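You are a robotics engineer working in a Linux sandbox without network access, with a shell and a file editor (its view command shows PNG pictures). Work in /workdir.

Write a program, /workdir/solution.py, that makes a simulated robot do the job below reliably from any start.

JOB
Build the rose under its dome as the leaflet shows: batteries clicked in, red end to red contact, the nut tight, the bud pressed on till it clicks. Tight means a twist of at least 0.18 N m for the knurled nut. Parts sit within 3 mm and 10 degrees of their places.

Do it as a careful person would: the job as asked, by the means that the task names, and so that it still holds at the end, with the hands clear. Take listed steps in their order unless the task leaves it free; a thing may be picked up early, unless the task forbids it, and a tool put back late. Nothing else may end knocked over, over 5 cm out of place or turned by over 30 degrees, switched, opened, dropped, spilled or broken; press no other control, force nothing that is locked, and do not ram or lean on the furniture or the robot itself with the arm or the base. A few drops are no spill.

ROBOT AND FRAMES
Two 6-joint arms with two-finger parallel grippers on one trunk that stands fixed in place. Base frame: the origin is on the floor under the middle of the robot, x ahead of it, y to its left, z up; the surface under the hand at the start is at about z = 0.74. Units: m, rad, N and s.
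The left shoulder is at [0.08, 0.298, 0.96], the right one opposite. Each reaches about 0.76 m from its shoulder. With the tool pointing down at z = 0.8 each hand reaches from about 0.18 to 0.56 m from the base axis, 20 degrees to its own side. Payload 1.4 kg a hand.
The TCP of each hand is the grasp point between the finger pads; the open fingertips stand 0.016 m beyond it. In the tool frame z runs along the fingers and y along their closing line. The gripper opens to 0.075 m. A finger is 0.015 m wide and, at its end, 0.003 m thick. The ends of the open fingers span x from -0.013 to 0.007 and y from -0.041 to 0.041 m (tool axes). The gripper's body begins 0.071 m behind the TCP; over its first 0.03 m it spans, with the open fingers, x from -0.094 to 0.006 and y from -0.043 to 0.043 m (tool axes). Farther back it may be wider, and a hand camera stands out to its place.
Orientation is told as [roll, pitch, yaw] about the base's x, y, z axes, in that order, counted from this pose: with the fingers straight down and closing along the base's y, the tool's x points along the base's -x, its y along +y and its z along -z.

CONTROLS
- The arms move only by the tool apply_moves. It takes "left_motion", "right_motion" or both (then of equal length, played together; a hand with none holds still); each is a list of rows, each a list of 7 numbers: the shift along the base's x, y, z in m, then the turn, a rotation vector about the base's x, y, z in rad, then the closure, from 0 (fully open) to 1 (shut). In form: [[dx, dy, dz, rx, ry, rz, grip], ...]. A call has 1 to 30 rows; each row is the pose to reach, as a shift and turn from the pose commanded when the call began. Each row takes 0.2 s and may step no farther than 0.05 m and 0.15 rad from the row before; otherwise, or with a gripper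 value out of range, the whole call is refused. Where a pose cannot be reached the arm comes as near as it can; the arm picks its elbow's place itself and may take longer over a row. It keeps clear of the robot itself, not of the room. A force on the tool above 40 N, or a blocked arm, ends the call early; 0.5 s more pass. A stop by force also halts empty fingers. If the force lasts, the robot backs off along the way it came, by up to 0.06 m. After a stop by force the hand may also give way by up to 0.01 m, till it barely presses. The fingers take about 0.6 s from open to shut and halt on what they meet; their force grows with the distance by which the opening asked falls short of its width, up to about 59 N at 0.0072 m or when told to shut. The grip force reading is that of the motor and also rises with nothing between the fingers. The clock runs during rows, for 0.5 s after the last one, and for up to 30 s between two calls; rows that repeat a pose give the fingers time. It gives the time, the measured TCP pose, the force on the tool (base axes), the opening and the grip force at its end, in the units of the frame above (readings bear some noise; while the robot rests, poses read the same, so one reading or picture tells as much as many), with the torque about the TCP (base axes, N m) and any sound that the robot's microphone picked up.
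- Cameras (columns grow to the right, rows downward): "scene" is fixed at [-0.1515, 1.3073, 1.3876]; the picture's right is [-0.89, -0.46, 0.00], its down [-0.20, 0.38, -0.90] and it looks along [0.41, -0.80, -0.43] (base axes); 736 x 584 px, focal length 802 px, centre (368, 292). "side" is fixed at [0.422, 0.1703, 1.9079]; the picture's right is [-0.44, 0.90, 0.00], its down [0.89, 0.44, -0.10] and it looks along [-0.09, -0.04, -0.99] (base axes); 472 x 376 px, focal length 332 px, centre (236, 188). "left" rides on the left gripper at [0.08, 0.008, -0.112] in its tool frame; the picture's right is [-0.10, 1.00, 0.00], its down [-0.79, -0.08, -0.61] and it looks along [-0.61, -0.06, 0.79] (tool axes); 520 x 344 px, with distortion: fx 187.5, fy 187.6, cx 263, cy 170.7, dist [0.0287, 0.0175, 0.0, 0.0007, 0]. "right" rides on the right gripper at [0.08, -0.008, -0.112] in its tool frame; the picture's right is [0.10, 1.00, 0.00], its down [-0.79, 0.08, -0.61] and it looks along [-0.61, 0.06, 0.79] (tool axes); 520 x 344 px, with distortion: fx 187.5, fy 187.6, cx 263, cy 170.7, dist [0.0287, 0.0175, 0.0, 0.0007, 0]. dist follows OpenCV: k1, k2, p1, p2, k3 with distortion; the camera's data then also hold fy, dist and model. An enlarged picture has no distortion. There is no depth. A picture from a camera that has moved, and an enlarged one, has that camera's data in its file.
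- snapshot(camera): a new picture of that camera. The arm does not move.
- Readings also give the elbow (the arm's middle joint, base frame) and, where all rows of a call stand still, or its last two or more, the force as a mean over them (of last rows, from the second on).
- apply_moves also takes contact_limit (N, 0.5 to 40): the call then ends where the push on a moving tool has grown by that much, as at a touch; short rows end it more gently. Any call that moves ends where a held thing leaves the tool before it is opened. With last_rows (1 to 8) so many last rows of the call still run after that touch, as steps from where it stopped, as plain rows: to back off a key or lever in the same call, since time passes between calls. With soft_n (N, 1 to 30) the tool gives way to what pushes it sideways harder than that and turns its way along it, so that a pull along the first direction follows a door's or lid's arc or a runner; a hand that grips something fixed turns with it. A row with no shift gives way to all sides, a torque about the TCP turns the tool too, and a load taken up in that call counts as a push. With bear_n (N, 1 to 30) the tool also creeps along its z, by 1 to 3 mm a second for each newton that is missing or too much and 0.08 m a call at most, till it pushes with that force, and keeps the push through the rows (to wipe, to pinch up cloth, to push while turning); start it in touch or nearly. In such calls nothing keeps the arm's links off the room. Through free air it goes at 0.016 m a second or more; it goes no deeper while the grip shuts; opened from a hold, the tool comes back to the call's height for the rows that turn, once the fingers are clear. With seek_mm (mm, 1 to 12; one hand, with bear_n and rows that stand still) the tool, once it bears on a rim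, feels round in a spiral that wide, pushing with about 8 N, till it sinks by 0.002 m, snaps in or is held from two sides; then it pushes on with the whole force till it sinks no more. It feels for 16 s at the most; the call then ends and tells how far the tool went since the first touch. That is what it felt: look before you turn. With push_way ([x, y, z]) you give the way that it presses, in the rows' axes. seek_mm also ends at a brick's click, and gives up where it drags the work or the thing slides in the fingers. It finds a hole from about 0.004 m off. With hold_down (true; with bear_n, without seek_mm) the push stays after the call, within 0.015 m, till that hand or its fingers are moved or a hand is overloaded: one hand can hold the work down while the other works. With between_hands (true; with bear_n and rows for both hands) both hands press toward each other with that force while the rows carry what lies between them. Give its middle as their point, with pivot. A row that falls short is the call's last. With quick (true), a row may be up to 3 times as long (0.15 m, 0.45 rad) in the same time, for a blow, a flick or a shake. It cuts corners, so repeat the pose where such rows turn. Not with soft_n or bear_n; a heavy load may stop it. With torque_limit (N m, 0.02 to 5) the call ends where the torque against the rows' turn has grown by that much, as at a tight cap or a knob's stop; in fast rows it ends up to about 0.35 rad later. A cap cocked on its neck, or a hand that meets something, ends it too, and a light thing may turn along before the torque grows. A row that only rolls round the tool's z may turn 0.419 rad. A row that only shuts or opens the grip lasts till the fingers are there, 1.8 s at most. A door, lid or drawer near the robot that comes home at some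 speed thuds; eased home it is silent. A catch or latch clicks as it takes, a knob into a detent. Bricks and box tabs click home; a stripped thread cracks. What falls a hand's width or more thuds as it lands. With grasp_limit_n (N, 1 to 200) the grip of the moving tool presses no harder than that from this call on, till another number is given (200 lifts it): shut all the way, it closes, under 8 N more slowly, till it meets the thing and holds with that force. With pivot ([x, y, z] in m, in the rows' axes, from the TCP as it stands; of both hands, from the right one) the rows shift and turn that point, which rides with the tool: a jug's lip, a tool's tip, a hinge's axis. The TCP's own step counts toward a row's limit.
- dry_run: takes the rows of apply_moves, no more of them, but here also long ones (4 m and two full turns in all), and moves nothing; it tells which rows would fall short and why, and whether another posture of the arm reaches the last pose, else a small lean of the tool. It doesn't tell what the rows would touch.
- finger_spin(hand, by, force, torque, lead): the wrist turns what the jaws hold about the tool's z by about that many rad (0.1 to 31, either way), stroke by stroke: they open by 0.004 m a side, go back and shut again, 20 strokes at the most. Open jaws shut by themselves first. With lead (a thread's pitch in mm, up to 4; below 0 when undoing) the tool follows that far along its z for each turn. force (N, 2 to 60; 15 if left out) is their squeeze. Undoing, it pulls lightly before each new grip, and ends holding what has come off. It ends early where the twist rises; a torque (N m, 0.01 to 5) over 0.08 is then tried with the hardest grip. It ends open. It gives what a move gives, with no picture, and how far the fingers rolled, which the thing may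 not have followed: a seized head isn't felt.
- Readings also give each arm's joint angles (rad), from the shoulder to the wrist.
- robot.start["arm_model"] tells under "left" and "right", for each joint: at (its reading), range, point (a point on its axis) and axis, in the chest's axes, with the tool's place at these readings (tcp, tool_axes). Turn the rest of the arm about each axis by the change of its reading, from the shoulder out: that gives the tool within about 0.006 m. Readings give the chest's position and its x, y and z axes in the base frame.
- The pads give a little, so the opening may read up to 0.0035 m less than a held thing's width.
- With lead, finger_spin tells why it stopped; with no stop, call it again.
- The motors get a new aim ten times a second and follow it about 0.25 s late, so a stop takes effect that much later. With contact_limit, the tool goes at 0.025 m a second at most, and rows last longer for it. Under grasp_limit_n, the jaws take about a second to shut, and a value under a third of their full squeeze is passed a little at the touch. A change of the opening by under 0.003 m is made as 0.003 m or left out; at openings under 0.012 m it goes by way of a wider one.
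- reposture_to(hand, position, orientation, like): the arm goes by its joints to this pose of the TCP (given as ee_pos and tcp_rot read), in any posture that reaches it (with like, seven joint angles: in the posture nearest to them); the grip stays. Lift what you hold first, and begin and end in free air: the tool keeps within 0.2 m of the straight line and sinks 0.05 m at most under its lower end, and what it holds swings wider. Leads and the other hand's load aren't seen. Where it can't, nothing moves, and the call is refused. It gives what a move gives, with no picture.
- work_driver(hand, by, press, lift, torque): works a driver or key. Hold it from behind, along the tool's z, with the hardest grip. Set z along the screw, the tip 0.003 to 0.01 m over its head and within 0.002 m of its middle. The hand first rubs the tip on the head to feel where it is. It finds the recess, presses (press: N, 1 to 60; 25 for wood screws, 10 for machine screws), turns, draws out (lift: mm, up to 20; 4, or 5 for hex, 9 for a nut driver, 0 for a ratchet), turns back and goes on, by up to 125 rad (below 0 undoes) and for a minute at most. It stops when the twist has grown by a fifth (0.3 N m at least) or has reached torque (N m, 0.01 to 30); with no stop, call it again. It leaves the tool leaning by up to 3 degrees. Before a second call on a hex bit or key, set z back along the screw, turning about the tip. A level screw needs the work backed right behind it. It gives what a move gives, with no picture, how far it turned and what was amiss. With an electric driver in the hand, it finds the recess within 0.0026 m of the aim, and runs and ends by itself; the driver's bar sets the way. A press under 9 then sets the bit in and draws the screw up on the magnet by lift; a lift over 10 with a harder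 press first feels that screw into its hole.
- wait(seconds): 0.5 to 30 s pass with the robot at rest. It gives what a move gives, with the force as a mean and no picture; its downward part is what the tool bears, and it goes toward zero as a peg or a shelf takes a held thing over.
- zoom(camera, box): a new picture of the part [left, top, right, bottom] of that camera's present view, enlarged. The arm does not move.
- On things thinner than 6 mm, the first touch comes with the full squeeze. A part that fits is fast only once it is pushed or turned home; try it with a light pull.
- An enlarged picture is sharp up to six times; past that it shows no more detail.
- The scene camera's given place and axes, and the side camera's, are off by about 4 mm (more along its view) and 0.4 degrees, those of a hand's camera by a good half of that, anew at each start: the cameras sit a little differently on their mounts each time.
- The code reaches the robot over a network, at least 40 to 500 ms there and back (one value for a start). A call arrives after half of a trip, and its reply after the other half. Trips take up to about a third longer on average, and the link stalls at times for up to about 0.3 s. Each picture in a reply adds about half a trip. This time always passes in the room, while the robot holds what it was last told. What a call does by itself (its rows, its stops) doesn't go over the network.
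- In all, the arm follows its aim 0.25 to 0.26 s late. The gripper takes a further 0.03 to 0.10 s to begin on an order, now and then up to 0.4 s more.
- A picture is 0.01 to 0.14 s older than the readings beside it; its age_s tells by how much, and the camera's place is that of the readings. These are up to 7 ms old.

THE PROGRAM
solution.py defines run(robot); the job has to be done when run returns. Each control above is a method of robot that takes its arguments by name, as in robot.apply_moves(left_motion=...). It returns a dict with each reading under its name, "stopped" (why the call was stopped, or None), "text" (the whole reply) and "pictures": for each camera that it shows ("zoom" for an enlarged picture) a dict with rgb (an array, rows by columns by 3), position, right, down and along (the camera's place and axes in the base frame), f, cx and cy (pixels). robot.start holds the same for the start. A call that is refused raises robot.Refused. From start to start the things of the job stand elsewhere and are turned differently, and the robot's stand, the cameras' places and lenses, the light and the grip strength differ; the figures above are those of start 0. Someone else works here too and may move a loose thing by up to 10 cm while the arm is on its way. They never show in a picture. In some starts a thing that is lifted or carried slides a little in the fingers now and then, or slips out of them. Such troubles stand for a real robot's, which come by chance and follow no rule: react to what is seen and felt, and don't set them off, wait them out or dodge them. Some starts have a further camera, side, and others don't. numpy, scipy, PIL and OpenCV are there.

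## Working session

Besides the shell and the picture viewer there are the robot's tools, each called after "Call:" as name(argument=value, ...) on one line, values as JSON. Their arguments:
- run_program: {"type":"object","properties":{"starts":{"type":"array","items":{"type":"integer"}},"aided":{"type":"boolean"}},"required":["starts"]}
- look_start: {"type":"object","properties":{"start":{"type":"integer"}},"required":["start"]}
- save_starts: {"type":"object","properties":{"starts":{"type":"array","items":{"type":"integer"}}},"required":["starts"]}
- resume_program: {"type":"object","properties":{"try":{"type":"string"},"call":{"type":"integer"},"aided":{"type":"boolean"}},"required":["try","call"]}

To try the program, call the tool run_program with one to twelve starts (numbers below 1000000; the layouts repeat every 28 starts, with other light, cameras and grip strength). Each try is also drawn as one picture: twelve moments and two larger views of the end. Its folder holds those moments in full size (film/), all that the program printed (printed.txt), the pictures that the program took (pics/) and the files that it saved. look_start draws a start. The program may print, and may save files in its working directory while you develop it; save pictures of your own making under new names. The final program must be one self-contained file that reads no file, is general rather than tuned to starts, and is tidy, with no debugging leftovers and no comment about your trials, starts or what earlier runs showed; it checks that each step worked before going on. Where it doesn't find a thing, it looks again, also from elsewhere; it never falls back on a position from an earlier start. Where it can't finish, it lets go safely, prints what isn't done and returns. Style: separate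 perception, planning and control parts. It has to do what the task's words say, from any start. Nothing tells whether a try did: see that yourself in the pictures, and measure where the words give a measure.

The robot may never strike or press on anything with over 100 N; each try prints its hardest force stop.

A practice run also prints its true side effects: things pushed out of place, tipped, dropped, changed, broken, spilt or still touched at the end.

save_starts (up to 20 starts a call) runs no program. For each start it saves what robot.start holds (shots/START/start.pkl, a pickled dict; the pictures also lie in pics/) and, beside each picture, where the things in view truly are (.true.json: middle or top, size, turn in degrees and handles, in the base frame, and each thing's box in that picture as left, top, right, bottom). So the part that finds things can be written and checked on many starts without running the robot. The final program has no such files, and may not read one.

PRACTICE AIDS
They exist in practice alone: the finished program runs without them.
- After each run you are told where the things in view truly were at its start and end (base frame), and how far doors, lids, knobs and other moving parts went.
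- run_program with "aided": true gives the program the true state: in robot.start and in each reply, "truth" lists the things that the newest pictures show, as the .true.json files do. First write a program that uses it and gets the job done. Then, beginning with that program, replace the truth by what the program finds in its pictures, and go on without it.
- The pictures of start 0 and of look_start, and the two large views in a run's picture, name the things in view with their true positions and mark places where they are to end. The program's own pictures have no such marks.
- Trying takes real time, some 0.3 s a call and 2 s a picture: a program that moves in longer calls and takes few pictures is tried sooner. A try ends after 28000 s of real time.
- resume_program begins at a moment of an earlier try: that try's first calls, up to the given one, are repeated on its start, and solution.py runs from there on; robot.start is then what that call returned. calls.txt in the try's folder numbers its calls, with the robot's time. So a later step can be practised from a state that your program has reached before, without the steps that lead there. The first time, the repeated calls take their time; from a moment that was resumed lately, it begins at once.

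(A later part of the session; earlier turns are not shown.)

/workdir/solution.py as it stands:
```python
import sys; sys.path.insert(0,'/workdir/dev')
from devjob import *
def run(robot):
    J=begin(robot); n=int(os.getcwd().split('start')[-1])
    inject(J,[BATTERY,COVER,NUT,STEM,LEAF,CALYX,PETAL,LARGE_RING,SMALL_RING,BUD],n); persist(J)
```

```bash
cd /workdir && cp dev/full.py solution.py && cat dev/smoke.sh && cat dev/sweep.sh && cat dev/full.py && wc -l src/*.py
```

```text
#!/bin/bash
# replays a recorded survey with fresh code, then dry-runs the whole job
cd /workdir/dev; export OMP_NUM_THREADS=1
rm -f ../tmp/lay/J011_start0.pkl; timeout 500 ./sweep.sh 011_start0 011_start1; python3 build.py ../tmp/built.py
#!/bin/bash
cd /workdir/dev; export OMP_NUM_THREADS=1
L="${@:-$(cat runs.txt)}"
echo $L | tr ' ' '\n' | xargs -P2 -I{} sh -c 'timeout 900 python3 fake.py {} > ../tmp/fake/{}.out 2>&1'
for r in $L; do grep -v "stands under" ../tmp/fake/$r.out | grep -v 'Not done' | uniq | tail -4 | cut -c1-120; done
import sys; sys.path.insert(0,'/workdir/dev')
from devjob import *
def run(robot):
    begin(robot).run()
    91 src/armmodel.py
   247 src/bench.py
   223 src/calibration.py
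    74 src/cameras.py
   152 src/collision.py
    55 src/colours.py
   249 src/control.py
   229 src/fitter.py
   179 src/fitting.py
   106 src/geometry.py
   204 src/grasps.py
   285 src/job.py
   106 src/kinematics.py
    56 src/leaflet.py
   104 src/meshes.py
   439 src/planner.py
    51 src/robotshape.py
   135 src/scout.py
   148 src/screwing.py
   165 src/shapes.py
   187 src/sight.py
   251 src/skills.py
   252 src/spotting.py
    69 src/survey.py
   126 src/views.py
  4183 total
```

```bash
cd /workdir && export OMP_NUM_THREADS=1 && timeout 560 dev/smoke.sh 2>&1 | tail -30
```

```text
011_start0 71s robot 543s
011_start1 33s robot 583s
twice: {}
unused: []
undefined: set()
lines 4009 longest 132
```

```bash
cd /workdir && export OMP_NUM_THREADS=1 && (nohup dev/sweep.sh > tmp/sweep.out 2>&1 &) ; cat src/job.py
```

```text
import collections
import cv2
import numpy as np
from geometry import *
from kinematics import *
from shapes import *
from calibration import *
from control import *
from cameras import *
from leaflet import *
from planner import *
from survey import *
from sight import *
from skills import *
from fitter import *
from screwing import *
from scout import *

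# ----------------------------------------------------------------------------
# The leaflet's steps in turn, each checked and tried again if need be.
# ----------------------------------------------------------------------------
TRIES = 7
SETBACKS = (Trouble, ArithmeticError, LookupError, ValueError, cv2.error)


class Job:
    def __init__(self, robot):
        calibration = Calibration()
        self.rig, self.models = Rig(robot, calibration.arms), calibration.arms
        cameras = Cameras(self.rig, calibration)
        self.bench = first_look(self.rig, cameras)
        self.sight = Sight(self.rig, cameras, self.bench)
        self.hands = Hands(self.rig, self.sight, self.bench)
        self.scout = Scout(self.hands)
        self.fitted, self.done, self.strays = {}, set(), []

    def planner(self, thing, step):
        return Planner(self.models, self.bench, thing, step)

    def on_base(self, thing):
        return np.linalg.norm((thing.middle - self.bench.of(BASE)[0].middle)[:2]) < 0.07

    def fell_home(self, step, thing):
        """Whether a part that was lost over the base is seen in or just off its seat; it is then booked as it lies."""
        if thing.kind is not step.kind or step.name in self.fitted or not self.bench.of(BASE) or not self.on_base(thing):
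            return False
        base, lost = self.bench.of(BASE)[0], thing.pose
        seats, views = step.seat @ thing.kind.turns, self.scout.views_of_base()
        thing.place = seats[turn_angles(base.pose @ seats, lost).argmin()]
        thing.put_on(self.bench.of(step.target)[0], base.pose @ thing.place)
        self.fitted[step.name] = thing
        look, seated = self.inspect(step, views)
        seen = look.agreement(thing) > LIKELY
        if not seated:
            self.unfit(step.name, thing.holder.pose @ look.links[thing].pose if seen else lost)
        self.bench.things += [thing] * seen
        return seen

    def take_stock(self, step):
        """Finds again whatever has been moved or lost, and what is needed for a step."""
        self.strays += [thing for thing in self.scout.moved_things() if thing not in self.strays]
        while self.strays:
            thing = self.strays.pop()
            if thing in self.bench.things and thing.holder is None:
                self.scout.search(thing.kind, thing, lambda: self.fell_home(step, thing))
        for needed in (BASE, step.kind):
            if self.bench.lacks(needed) and not self.scout.search(needed):
                raise Trouble(f"the {needed.name} is not to be found")

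    def hems_in(self, other, thing, step):
        """Whether a part could be picked up if another one beside it were gone."""
        return (other is not thing and np.linalg.norm(other.middle - thing.middle) < other.kind.mesh.radius + 0.1
                and Planner(self.models, self.bench.without(other), thing, step).pick(thing.pose))

    def plan_pick(self, step):
        """The planner of the handiest part for a step, and its move. One that lies amiss on the base comes first.

        Proper grasps go before makeshift ones and those before dragging, until they have failed twice.
        If there is no way, a part that hems one in is taken instead.
        """
        things = self.bench.loose(step.kind)
        planners = [self.planner(thing, step) for thing in list(filter(self.on_base, things)) or things]
        ways = [Planner.pick, Planner.snatch, Planner.drag]
        for rank in range(len(ways)):
            plans = [(planner, move) for planner in planners
                     if (move := ways[(rank + len(planner.thing.failures) // 2) % len(ways)](planner, planner.thing.pose))]
            if plans:
                return min(plans, key=lambda plan: plan[1].cost + len(plan[0].thing.failures))
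        for later in self.steps_left():
            for other in self.bench.loose(later.kind):
                if any(self.hems_in(other, thing, step) for thing in things):
                    planner = self.planner(other, later)
                    if move := planner.pick(other.pose):
                        return planner, move
        raise Missing(things[0], "cannot be picked up")

    def pick_up(self, step):
        for _ in range(6):
            planner, move = self.plan_pick(step)
            thing, spin = planner.thing, inverse(planner.thing.pose) @ move.part
            note("PLAN", step.name, move.hand, "%.1f" % move.cost, np.arccos(-move.tool[2, 2]) / DEG + 1, "w", move.grasp.width, "makeshift" * (move.grasp not in planner.grasps), move.shift)  # dev
            thing.failures += (move.tool,)
            look = self.hands.approach(thing, move)
            confirmed = planner.confirm(move, thing.pose @ spin)
            if confirmed and move.shift is None:
                return self.hands.pick(thing, confirmed, look, max(LIFT, step.entry * self.on_base(thing)))
            if confirmed:
                self.hands.drag(thing, confirmed, look, move.shift)
        raise Trouble(f"there is no room for the fingers at the {step.kind.name}")

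    def fetch(self, step):
        """Gets a part into a hand that can seat it; gives the part and that hand's move."""
        for _ in range(7):
            if not any(map(self.hands.load, HANDS)):
                self.pick_up(step)
            thing = next(filter(None, map(self.hands.load, HANDS)))
            planner, hand, held = self.planner(thing, step), thing.holder.hand, self.hands.held(thing)
            if thing.kind is not step.kind:
                self.put_away(step)
            elif move := planner.seat(hand, held):
                note("seat", "%.1f" % move.cost, np.arccos(-move.tool[2, 2]) / DEG + 1, move.release)  # dev
                return thing, move
            if move := planner.handover(hand, held):
                self.hands.hand_over(thing, move)
            elif move := planner.stage(hand, held):
                note("stage", move.part[:3, 3])  # dev
                self.hands.set_down(thing, move)
            elif move := planner.turn_over(hand, held):
                note("turn over")  # dev
                self.hands.hand_over(thing, move)
            else:
                self.put_away(step)
        raise Trouble(f"no hand can seat the {step.name}")

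    def inspect(self, step, views):
        """Looks for a part in and above its seat; gives the look, and whether it has the part in the seat."""
        thing = self.fitted[step.name]
        seat = inverse(thing.holder.place) @ thing.place
        higher = [shifted(seat, height * UP) for height in np.arange(6 * MM, step.mouth + 6 * MM, 6 * MM)]
        doubts = {**neighbour_doubts(self.bench, thing.holder, thing.middle), thing: loose(thing.kind, 2.5 * MM, 4 * DEG)}
        look = self.sight.locate(views, thing, doubts, higher)
        found = look.links[thing].pose
        miss = apply(found, thing.kind.mesh.middle) - apply(seat, thing.kind.mesh.middle)
        note("raw", miss)  # dev
        miss[2] -= np.clip(miss[2], 0, 0 if thing.clicked else step.leeway)
        near = np.linalg.norm(miss[:2]) < step.tolerance and abs(miss[2]) < 3.5 * MM
        lean = turn_angles(found, seat) if thing.kind.symmetry in (1, 4) else np.arccos(min(1, found[:3, 2] @ seat[:3, 2]))
        note("CHECK", look, thing, thing.holder, miss, "%.0f" % (lean / DEG))  # dev
        return look, look.agreement(thing) > LIKELY and near and lean < 10 * DEG

    def unfit(self, name, transform):
        """Counts a part as loose again."""
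        thing = self.fitted.pop(name)
        thing.put_on(None, transform)
        thing.clicked = False
        self.done.discard(name)
        return thing

    def audit(self, views):
        """Strikes off the parts that these views show to be gone from their seats."""
        for name, thing in reversed(list(self.fitted.items())):
            look = self.sight.examine(views, built_doubts(thing))
            share, count = look.fit.agreement(look.links[thing])
            note("audit", name, "%.2f" % share, count)  # dev
            if share < 0.25 and count > 150 and not any(other.holder is thing for other in self.fitted.values()):
                self.strays.append(self.unfit(name, thing.pose))

    def check(self, step, hand):
        """Makes sure that a part that was let go is in its seat; one that is seen nowhere else is taken to be."""
        thing = self.fitted[step.name]
        marks, points = marks_on(thing), box(thing.middle, thing.kind.mesh.radius + 0.01)
        look, seated = self.inspect(step, self.sight.pictures(hand, marks, points, 2))
        if not seated:
            views = self.scout.views_round(marks, box(thing.middle, thing.kind.mesh.radius + 0.03), 2)
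            look, seated = self.inspect(step, views)
        if seated:
            look.adopt()
        elif look.misplaced(thing):
            raise Missing(self.bench.of(BASE)[0])
        elif look.agreement(thing) > LIKELY:
            self.unfit(step.name, thing.holder.pose @ look.links[thing].pose)
        else:
            self.audit(views)
            if step.name in self.fitted and self.scout.lies_elsewhere(thing):
                self.bench.things.remove(self.unfit(step.name, thing.pose))
        if step.name not in self.fitted:
            raise Trouble("it is not in its seat")

    def recover(self, step):
        """Gets the hands clear after trouble, and finds out whether they still hold anything."""
        for hand in HANDS:
            thing, arm = self.hands.load(hand), self.rig.arms[hand]
            gripping = arm.closure == 1 and arm.width > EMPTY
            if gripping and not thing:
                self.rig.open_to(hand, arm.width + 12 * MM)
            if gripping or thing:
                self.hands.rise(hand, 0.04)
            self.rig.regain(hand)
            if thing and not self.hands.check_hold(thing):
                self.put_away(step)
                raise Missing(thing)

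    def put_away(self, step):
        for thing in filter(None, map(self.hands.load, HANDS)):
            move = self.planner(thing, step).put_away(thing.holder.hand, self.hands.held(thing), thing.pose)
            if move:
                self.hands.set_down(thing, move)

    def click_in(self, step):
        thing = self.fitted[step.name]
        move = self.planner(thing, step).press()
        if not move:
            raise Trouble("no hand can press it home")
        note("poke", move.hand, "%.1f" % move.cost, np.arccos(-move.tool[2, 2]) / DEG + 1)  # dev
        press_home(self.hands, thing, move)
        self.check(step, move.hand)
        if not thing.clicked:
            raise Trouble("it does not click")

    def carry_out(self, step):
        hand = HANDS[0]
        if step.name not in self.fitted:
            thing, move = self.fetch(step)
            hand = move.hand
            (Covering if step.kind is DOME else Insertion)(self.hands, thing, step, self.bench.of(step.target)[0], move).run()
            self.fitted[step.name] = thing
        self.check(step, hand)
        if step.kind is NUT and not Screwing(self.hands, self.fitted[step.name], self.bench.of(BASE)[0]).run():
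            self.unfit(step.name, self.fitted[step.name].pose @ pose(2 * NUT.mesh.middle) @ at(pitch=180))
            raise Trouble("it finds no thread, so it is taken to lie upside down")
        if step.clicks and not self.fitted[step.name].clicked:
            self.click_in(step)
        self.done.add(step.name)
        self.rig.clicked = False

    def steps_left(self):
        return [step for step in STEPS if step.name not in self.done]

    def next_step(self):
        steps = self.steps_left()
        alike = [step for step in steps if step.kind is steps[0].kind]
        begun = [step for step in alike if step.name in self.fitted]
        if begun:
            return begun[0]
        if steps[0].kind in IN_ANY_ORDER and self.bench.of(BASE):
            return hardest_first(self.models, self.bench, alike)[0]
        return steps[0]

    def stand_down(self, step):
        """Sets down what is held and takes the hands clear."""
        for action in (lambda: self.put_away(step), *[lambda hand=hand: self.hands.park(hand) for hand in HANDS]):
            try:
                action()
            except SETBACKS as trouble:
                print(trouble)

    def run(self):
        failures, step, troubled = collections.Counter(), None, False
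        while self.steps_left() and max(failures.values(), default=0) < TRIES:
            try:
                if troubled:
                    self.recover(step)
                step = self.next_step()
                self.take_stock(step)
                self.carry_out(step)
                troubled = False
                checkpoint(self, step)  # dev
            except SETBACKS as trouble:
                print(f"{step.name}: {trouble}")
                isinstance(trouble, Trouble) or print(__import__("traceback").format_exc())  # dev
                note("TROUBLE", str(trouble))  # dev
                self.strays += [trouble.thing] if isinstance(trouble, Missing) else []
                failures[step.name] += 1
                troubled = True
        self.stand_down(step)
        left = [step.name for step in self.steps_left()]
        print("Not done: " + ", ".join(left) if left else "The rose stands under its dome.")


def checkpoint(job, step):  # dev
    pass  # dev


def run(robot):
    Job(robot).run()
```

```bash
cd /workdir && cat src/screwing.py src/fitter.py
```

```text
import itertools
import numpy as np
from geometry import *
from kinematics import *
from armmodel import *
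from shapes import *
from control import *
from collision import *
from grasps import *
from planner import *
from sight import *
from skills import *

# ----------------------------------------------------------------------------
# Turning the nut down its post.
# ----------------------------------------------------------------------------
SWEEP_STEP = 5 * DEG
NUT_OPENING, NUT_SEAT, NUT_TRAVEL, NUT_PITCH = np.array([43, 44.6, 4.4, 1.5]) * MM
HOLDING_PUSH, FIRM_TWIST, AMPLE_TWIST = 19, 0.27, 0.38


def spun(tool, centre, angles):
    """A tool pose turned clockwise about an upright axis by each of these angles."""
    return np.array([pose(centre) @ turn(UP, -angle) @ pose(-centre) @ tool for angle in angles])


class Screwing:
    def __init__(self, hands, nut, base):
        self.hands, self.rig, self.sight, self.nut, self.base = hands, hands.rig, hands.sight, nut, base
        self.friction = 0.0

    def open_ways(self, model, tools):
        """Which of these poses an arm can take with the fingers open."""
        obstacles = Obstacles.of([thing.shape for thing in self.hands.bench.things if thing is not self.nut])
        joints = model.solve(tools)
        free = (model.slack(joints) > 0.08) & (model.slack(model.solve(backed(tools, 0.03))) > 0.02)
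        if free.any():
            balls = arm_balls(model, joints[free], NUT_OPENING, fine=False)
            free[free] = (obstacles.room(balls, 5 * MM) > 0.5 * MM) & (table_room(balls) > 5 * MM)
        return free

    def best_stroke(self):
        """The arm, its grasp at the start of a stroke and the stroke's angle.

        The less the joints other than the wrist's roll have to sway, the less the base is dragged about.
        """
        strokes, angles = [], np.arange(0, 2 * np.pi, SWEEP_STEP)
        upright = pose(self.nut.pose[:3, 3])
        for arm, grasp in itertools.product(self.rig.arms.values(), across_axis(NUT, 31, [(7.5, 5)], range(-55, 20, 5))):
            tools = spun(upright @ grasp.pose, self.nut.middle, angles)
            free = np.tile(self.open_ways(arm.model, tools), 2)
            lengths = [np.argmin(np.r_[free[first:], False]) - 1 for first in range(len(angles))]
            tools = np.roll(tools, -np.argmax(lengths), 0)[:max(lengths) + 1]
            if len(tools) > 3:
                sway = np.linalg.norm(np.diff(arm.model.solve(tools)[:, :5], axis=0), axis=1).mean() / SWEEP_STEP
                stroke = max(lengths) * SWEEP_STEP
                strokes.append((min(stroke, np.pi) - 2 * sway, arm, inverse(upright) @ tools[0], stroke))
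        if not strokes:
            raise Trouble("no hand can turn the nut")
        return max(strokes, key=lambda entry: entry[0])[1:]

    def look(self, hand):
        views = self.sight.pictures(hand, marks_on(self.nut), box(self.base.middle, 0.08))
        look = self.sight.anchor(views, {self.base: STANDING, self.nut: spread([0.25 * MM, 0.25 * MM, 2 * MM], [DEG, DEG, 1e-4])})
        note("nut", look, self.nut, self.base, look.links[self.nut].pose[:3, 3])  # dev
        if look.agreement(self.nut) < 0.4:
            raise Trouble("the nut is not seen on its post")
        look.adopt()
        spin = hole_spin(views[0], self.base)
        note("spin %.0f" % (spin / DEG))  # dev
        if abs(spin) > 10 * DEG:
            self.base.pose = self.base.pose @ turn(UP, spin)
        return look

    def twist(self, arm):
        """The torque with which the nut resists being turned clockwise, less what the joints' friction adds."""
        lever = arm.pose[:3, 3] - self.nut.middle
        return self.rig.reply[arm.hand + "_torque"][2] + np.cross(lever, self.rig.reply[arm.hand + "_force"])[2] - self.friction

    def idle(self, arm, start, stroke):
        """Learns what twist is read while the open fingers go round the nut."""
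        twists = []
        for angle in np.array([1, 2, 3]) / 3 * min(stroke, 36 * DEG):
            self.swing(arm, start, [angle], 0)
            twists.append(self.twist(arm))
        note("idle", *["%.2f" % twist for twist in twists])  # dev
        self.friction = max(np.mean(twists), 0.04)
        self.swing(arm, start, np.linspace(angle, 0, 9), 0)

    def swing(self, arm, start, angles, push):
        """Takes the tool through these turns from the start, pushing down with this force."""
        path = arm.paced(arm.model.solve(spun(start, self.nut.middle, angles)), 1.0)
        self.rig.play({arm.hand: arm.commands(path, -push * UP)})

    @staticmethod
    def push(arm):
        return -min(HOLDING_PUSH, MOST_GIVE / arm.model.give(arm.joints, UP)) * UP

    def tighten(self, arm, stroke):
        """Turns in small steps while the push keeps the base from spinning; gives the angle and the greatest twist."""
        start, done, twists = arm.pose, 0.0, np.zeros(1)
        self.rig.play({arm.hand: arm.commands([arm.joints] * 4, np.linspace(0.25, 1, 4)[:, None] * self.push(arm))})
        while done < stroke and max(twists) < AMPLE_TWIST and sum(twists > 0.15) + sum(twists > FIRM_TWIST) < 7:
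            step = min((15 if done > 30 * DEG and max(twists) < 0.1 else 5) * DEG, stroke - done + 1e-6)
            tools = spun(start, self.nut.middle, done + step * np.array([0.5, 1, 1]))
            self.rig.play({arm.hand: arm.commands(arm.model.solve(tools), self.push(arm))})
            done += step
            twists = np.r_[twists, self.twist(arm)]
            slide = difference(arm.pose, tools[-1])[:3]
            note("turned %.0f twist %.2f" % (done / DEG, twists[-1]), slide, arm.width)  # dev
            if np.linalg.norm(slide[:2]) > 7 * MM:
                break
        self.rig.play({arm.hand: arm.commands([arm.joints] * 3, np.array([[0.6], [0.3], [0]]) * self.push(arm))})
        return done, max(twists)

    def run(self):
        """Runs the nut down stroke by stroke, until it has withstood enough twist in more than one grip.

        Tells whether it has; if not, it spins freely at the post's foot.
        """
        arm, grasp, stroke = self.best_stroke()
        hand, twists, free, spun_in_vain = arm.hand, [], NUT_TRAVEL, 0.0
        note("stroke", hand, stroke / DEG, np.arccos(-grasp[2, 2]) / DEG + 1)  # dev
        self.hands.reach(hand, backed(pose(self.nut.pose[:3, 3]) @ grasp, 0.03), NUT_OPENING)
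        for _ in range(int(12 * np.pi / stroke) + 8):
            goal = self.look(hand).correction(arm) @ pose(self.nut.pose[:3, 3]) @ grasp
            self.rig.glide(hand, goal)
            if not self.friction:
                self.idle(arm, goal, stroke)
            self.rig.trim(hand, goal, FINGERTIP * UP, 1.5 * MM)
            self.rig.shut(hand)
            done = min(stroke, (min(free, self.nut.local[2, 3] - NUT_SEAT) - 0.6 * MM) / NUT_PITCH * 2 * np.pi)
            if done > stroke / 2:
                free -= done * NUT_PITCH / (2 * np.pi)
                self.swing(arm, arm.pose, np.linspace(0, done, 40)[1:], 4)
                note("swung %.0f twist %.2f" % (done / DEG, self.twist(arm)))  # dev
            else:
                done, twist = self.tighten(arm, stroke)
                twists.append(twist)
                spun_in_vain += done * (twist < FIRM_TWIST and self.nut.local[2, 3] < NUT_SEAT + 0.8 * MM)
            self.rig.open_to(hand, NUT_OPENING)
            tight = sum(twist > FIRM_TWIST for twist in twists) >= 2 or sum(twist > 0.2 for twist in twists) >= 4
            if tight or spun_in_vain > 3 * np.pi:
                self.hands.let_go(hand, self.nut, NUT_OPENING)
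                self.look(hand)
                return tight
            self.swing(arm, goal, np.linspace(done, 0, 40), 0)
        raise Trouble("the nut does not get tight")
from contextlib import suppress
import numpy as np
from scipy.special import expit
from geometry import *
from shapes import *
from control import *
from planner import *
from sight import *
from skills import *

# ----------------------------------------------------------------------------
# Putting a held part in its seat.
# ----------------------------------------------------------------------------
SNAP_FORCES = (16, 21)


class Groping:
    """Where a hole may lie against where it was seen, given the places at which the part did not go in."""

    SPOTS = np.stack(np.meshgrid(*[np.linspace(-4, 4, 25)] * 2, [0]), -1).reshape(-1, 3) * MM

    def __init__(self, play):
        self.finds = lambda offsets: expit((play - np.linalg.norm(offsets, axis=-1)) / (0.25 * MM))
        self.chances = (1 + (self.SPOTS ** 2).sum(1) / (1.5 * MM) ** 2) ** -2.5

    def failed(self, offset):
        self.chances *= 1 - 0.85 * self.finds(self.SPOTS - offset * (1, 1, 0))

    def best(self):
        return self.SPOTS[(self.finds(self.SPOTS[:, None] - self.SPOTS) @ self.chances).argmax()]


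def snap(rig, hand, goal, most_give):
    """Presses down at the goal until a click is heard, harder if need be and if the arm is stiff enough."""
    arm = rig.arms[hand]
    for force in SNAP_FORCES:
        if not rig.clicked and arm.model.give(arm.joints, force * UP) < most_give:
            with suppress(Trouble):
                pressed = rig.press(hand, goal(), -force * UP)
                note("snap", force, pressed[:3, 3], rig.clicked, arm.model.give(arm.joints, force * UP))  # dev


def press_home(hands, thing, move):
    """Presses a part that lies on its seat home."""
    rig, sight, hand, arm, planned = hands.rig, hands.sight, move.hand, hands.arms[move.hand], thing.top
    opening = move.grasp.width and move.opening
    hands.reach(hand, arm.eased(shifted(move.tool, 0.025 * UP)), opening)
    hands.watch(hand, marks_on(thing))
    views = sight.pictures(hand, marks_on(thing), box(thing.top, thing.kind.mesh.radius + 0.015), 2)
    look = sight.anchor(views, {**neighbour_doubts(hands.bench, thing.holder, thing.middle), thing: loose(thing.kind, MM, 2 * DEG)})
    note("before press", look, thing)  # dev
    if look.agreement(thing) < POSSIBLE:
        raise Trouble(f"the {thing.kind.name} is not seen on its seat")
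    goal = look.adopt().correction(arm) @ shifted(move.tool, thing.top - planned)
    rig.glide(hand, shifted(goal, 7 * MM * UP))
    rig.trim(hand, shifted(goal, 7 * MM * UP), FINGERTIP * UP, 1.2 * MM)
    rig.glide(hand, shifted(goal, -MM * UP))
    note("on top", difference(arm.pose, goal))  # dev
    if opening:
        rig.shut(hand)
        note("shut", arm.width, difference(arm.pose, goal))  # dev
    snap(rig, hand, lambda: shifted(goal, min(0, arm.pose[2, 3] - goal[2, 3]) * UP), 1.6 * MOST_GIVE)
    thing.clicked = rig.clicked
    if thing.clicked:
        thing.local = inverse(thing.holder.place) @ thing.place
    hands.let_go(hand, thing, opening)


class Insertion:
    """One try at seating the part that a hand holds; offsets count from the seat, in the axes of what takes it."""

    def __init__(self, hands, thing, step, target, move):
        self.hands, self.rig, self.sight = hands, hands.rig, hands.sight
        self.thing, self.step, self.target, self.move = thing, step, target, move
        self.arm, self.hand = thing.holder, move.hand
        self.base = hands.bench.of(BASE)[0]
        self.seat = inverse(self.base.pose @ target.place) @ move.part
        self.socket, self.aside = target.pose, np.zeros(3)
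        points = apply(move.part, thing.kind.mesh.points)
        self.foot = apply(inverse(move.part), points[points[:, 2] < points[:, 2].min() + MM].mean(0))

    @property
    def tip(self):
        return apply(self.thing.local, self.foot)

    @property
    def offset(self):
        """Where the part's foot is against its seat."""
        return apply(inverse(self.socket) @ self.arm.pose, self.tip) - apply(self.seat, self.foot)

    def at_height(self, height):
        """The tool's pose with the part's foot so high over the seat; the part stays upright though its socket leans."""
        part = self.socket @ shifted(self.seat, self.aside + height * UP)
        foot = pose(apply(part, self.foot))
        upright = foot @ pose(matrix=rotation(np.cross(self.socket[:3, 2], UP))) @ inverse(foot) @ part
        return self.arm.eased(upright @ inverse(self.thing.local), self.tip)

    def pictures(self, seat):
        marks = marks_on(self.thing, 0.025)
        return self.sight.pictures(self.hand, marks, np.vstack([box(marks.mean(0), 0.03), marks, box(seat, 0.01)]), 2)

    def aim(self):
        """Looks at the part over its seat."""
        seat = apply(self.target.pose @ self.seat, self.foot)
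        doubts = {**neighbour_doubts(self.hands.bench, self.target, seat), self.thing: loose(self.thing.kind, 1.5 * MM, 3 * DEG)}
        look = self.sight.locate(self.pictures(seat), self.thing, doubts, swung(self.thing))
        note("aim", look, self.thing, self.target, "all %.2f" % look.agreement(*list(doubts)[:-1]))  # dev
        if look.agreement(self.thing) < POSSIBLE:
            raise Trouble(f"the {self.thing.kind.name} is not seen in the fingers")
        if look.misplaced(self.thing):
            raise Missing(self.base)
        look.adopt()
        self.socket = look.correction(self.arm) @ self.target.pose

    def hover(self):
        over = self.step.sighting
        self.rig.glide(self.hand, self.at_height(over))
        self.hands.watch(self.hand, marks_on(self.thing, 0.025))
        for _ in range(3):
            self.aim()
            note("hover", self.offset)  # dev
            if np.linalg.norm(self.offset[:2]) < 3 * MM and turn_angles(self.arm.pose, self.at_height(over)) < 4 * DEG:
                return
            self.rig.glide(self.hand, self.at_height(over))

    def enter(self):
        """Lowers the part until it is in the mouth."""
        step, groping = self.step, Groping(self.step.play)
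        for attempt in range(10):
            self.aside = groping.best()
            over = self.at_height(step.mouth + 3 * MM)
            self.rig.glide(self.hand, over)
            self.rig.trim(self.hand, over, self.tip, max(0.8 * step.play, MM))
            start = self.offset
            self.rig.glide(self.hand, self.at_height(step.inside - 4 * MM), speed=0.06)
            note("lowered", self.aside, start, self.offset, step.mouth)  # dev
            if self.offset[2] > step.inside:
                self.rig.press(self.hand, self.arm.pose, -5 * UP)
                note("pushed", self.offset, self.rig.clicked)  # dev
            if self.offset[2] < step.inside:
                self.aside = self.offset * (1, 1, 0)
                return
            groping.failed((start + self.aside) / 2)
            self.rig.glide(self.hand, self.at_height(step.sighting))
            self.aim()
        raise Trouble(f"the {step.name} does not go in")

    def lower(self):
        self.rig.glide(self.hand, self.at_height(self.move.release - 2 * MM), speed=0.15)
        note("down", self.offset, self.move.release)  # dev
        if self.offset[2] > self.move.release + 2.5 * MM:
            self.rig.press(self.hand, self.arm.pose, -5 * UP)
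            note("pushed", self.offset)  # dev

    def release(self):
        """Lets the part go; it stays as high as it is if its step has leeway for that."""
        self.thing.place, self.thing.clicked = self.target.place @ self.seat, self.step.clicks and self.rig.clicked
        height = 0 if self.thing.clicked else np.clip(self.offset[2], 0, self.step.leeway)
        self.thing.put_on(self.target, self.target.pose @ shifted(self.seat, height * UP))
        self.hands.let_go(self.hand, self.thing, self.move.opening)

    def run(self):
        self.hands.reach(self.hand, self.at_height(self.step.entry))
        self.rig.clicked = False
        try:
            self.hover()
            self.enter()
            if self.step.clicks and self.move.release < 3 * MM:
                snap(self.rig, self.hand, lambda: self.at_height(self.offset[2]), MOST_GIVE)
            elif self.thing.kind is not NUT:
                self.lower()
        except Trouble:
            self.rig.glide(self.hand, self.at_height(self.step.entry))
            raise
        self.release()


class Covering(Insertion):
    """The dome hangs far below the fingers, must pass the rose, and is not centred by its groove."""

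    def pictures(self, seat):
        marks = marks_on(self.thing)
        return self.sight.pictures(self.hand, marks, np.vstack([marks, box(seat, 0.08)[[0, 1, 3, 4]]]), 3)

    def steer(self, height):
        """Moves the dome to a height and makes up for its miss in the moves to come; tells how far aside it is."""
        self.rig.glide(self.hand, self.at_height(height), speed=0.15)
        miss = self.offset - height * UP
        note("steer", height, self.aside, miss)  # dev
        self.aside -= 0.6 * np.clip(miss, -4 * MM, 4 * MM)
        return np.linalg.norm(miss[:2])

    def hover(self):
        self.hands.post(OTHER[self.hand], marks_on(self.base) + 0.06 * UP, [self.sight.eye("scene")])
        self.aim()
        for height in (self.step.entry - 8 * MM, 0.11, 0.07, 0.025):
            for _ in range(3):
                if self.steer(height) < 4.5 * MM:
                    break
        self.aim()

    def let_down(self, within):
        """Lets the dome down in short stages; tells whether it is then seen to hang so near the middle of its groove."""
        height, last = 15 * MM, 2 * MM
        for _ in range(10):
            aside = self.steer(height)
            if height < self.step.mouth and self.offset[2] > height + 2.8 * MM:
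                return False
            if height == last and aside < within:
                self.aim()
                note("hangs", self.offset)  # dev
                if np.linalg.norm(self.offset[:2]) < within + 0.2 * MM and self.offset[2] < self.step.inside:
                    return True
            elif aside < 2.4 * MM:
                height = max(last, height - 5.5 * MM)
        return False

    def enter(self):
        aside = self.aside
        for within in np.linspace(1.2, 2, 5) * MM:
            self.aside = aside.copy()
            if self.let_down(within):
                return
            self.rig.glide(self.hand, self.at_height(15 * MM), speed=0.15)
            self.aim()
        raise Trouble("the dome does not go into its groove")

    def lower(self):
        pass
```

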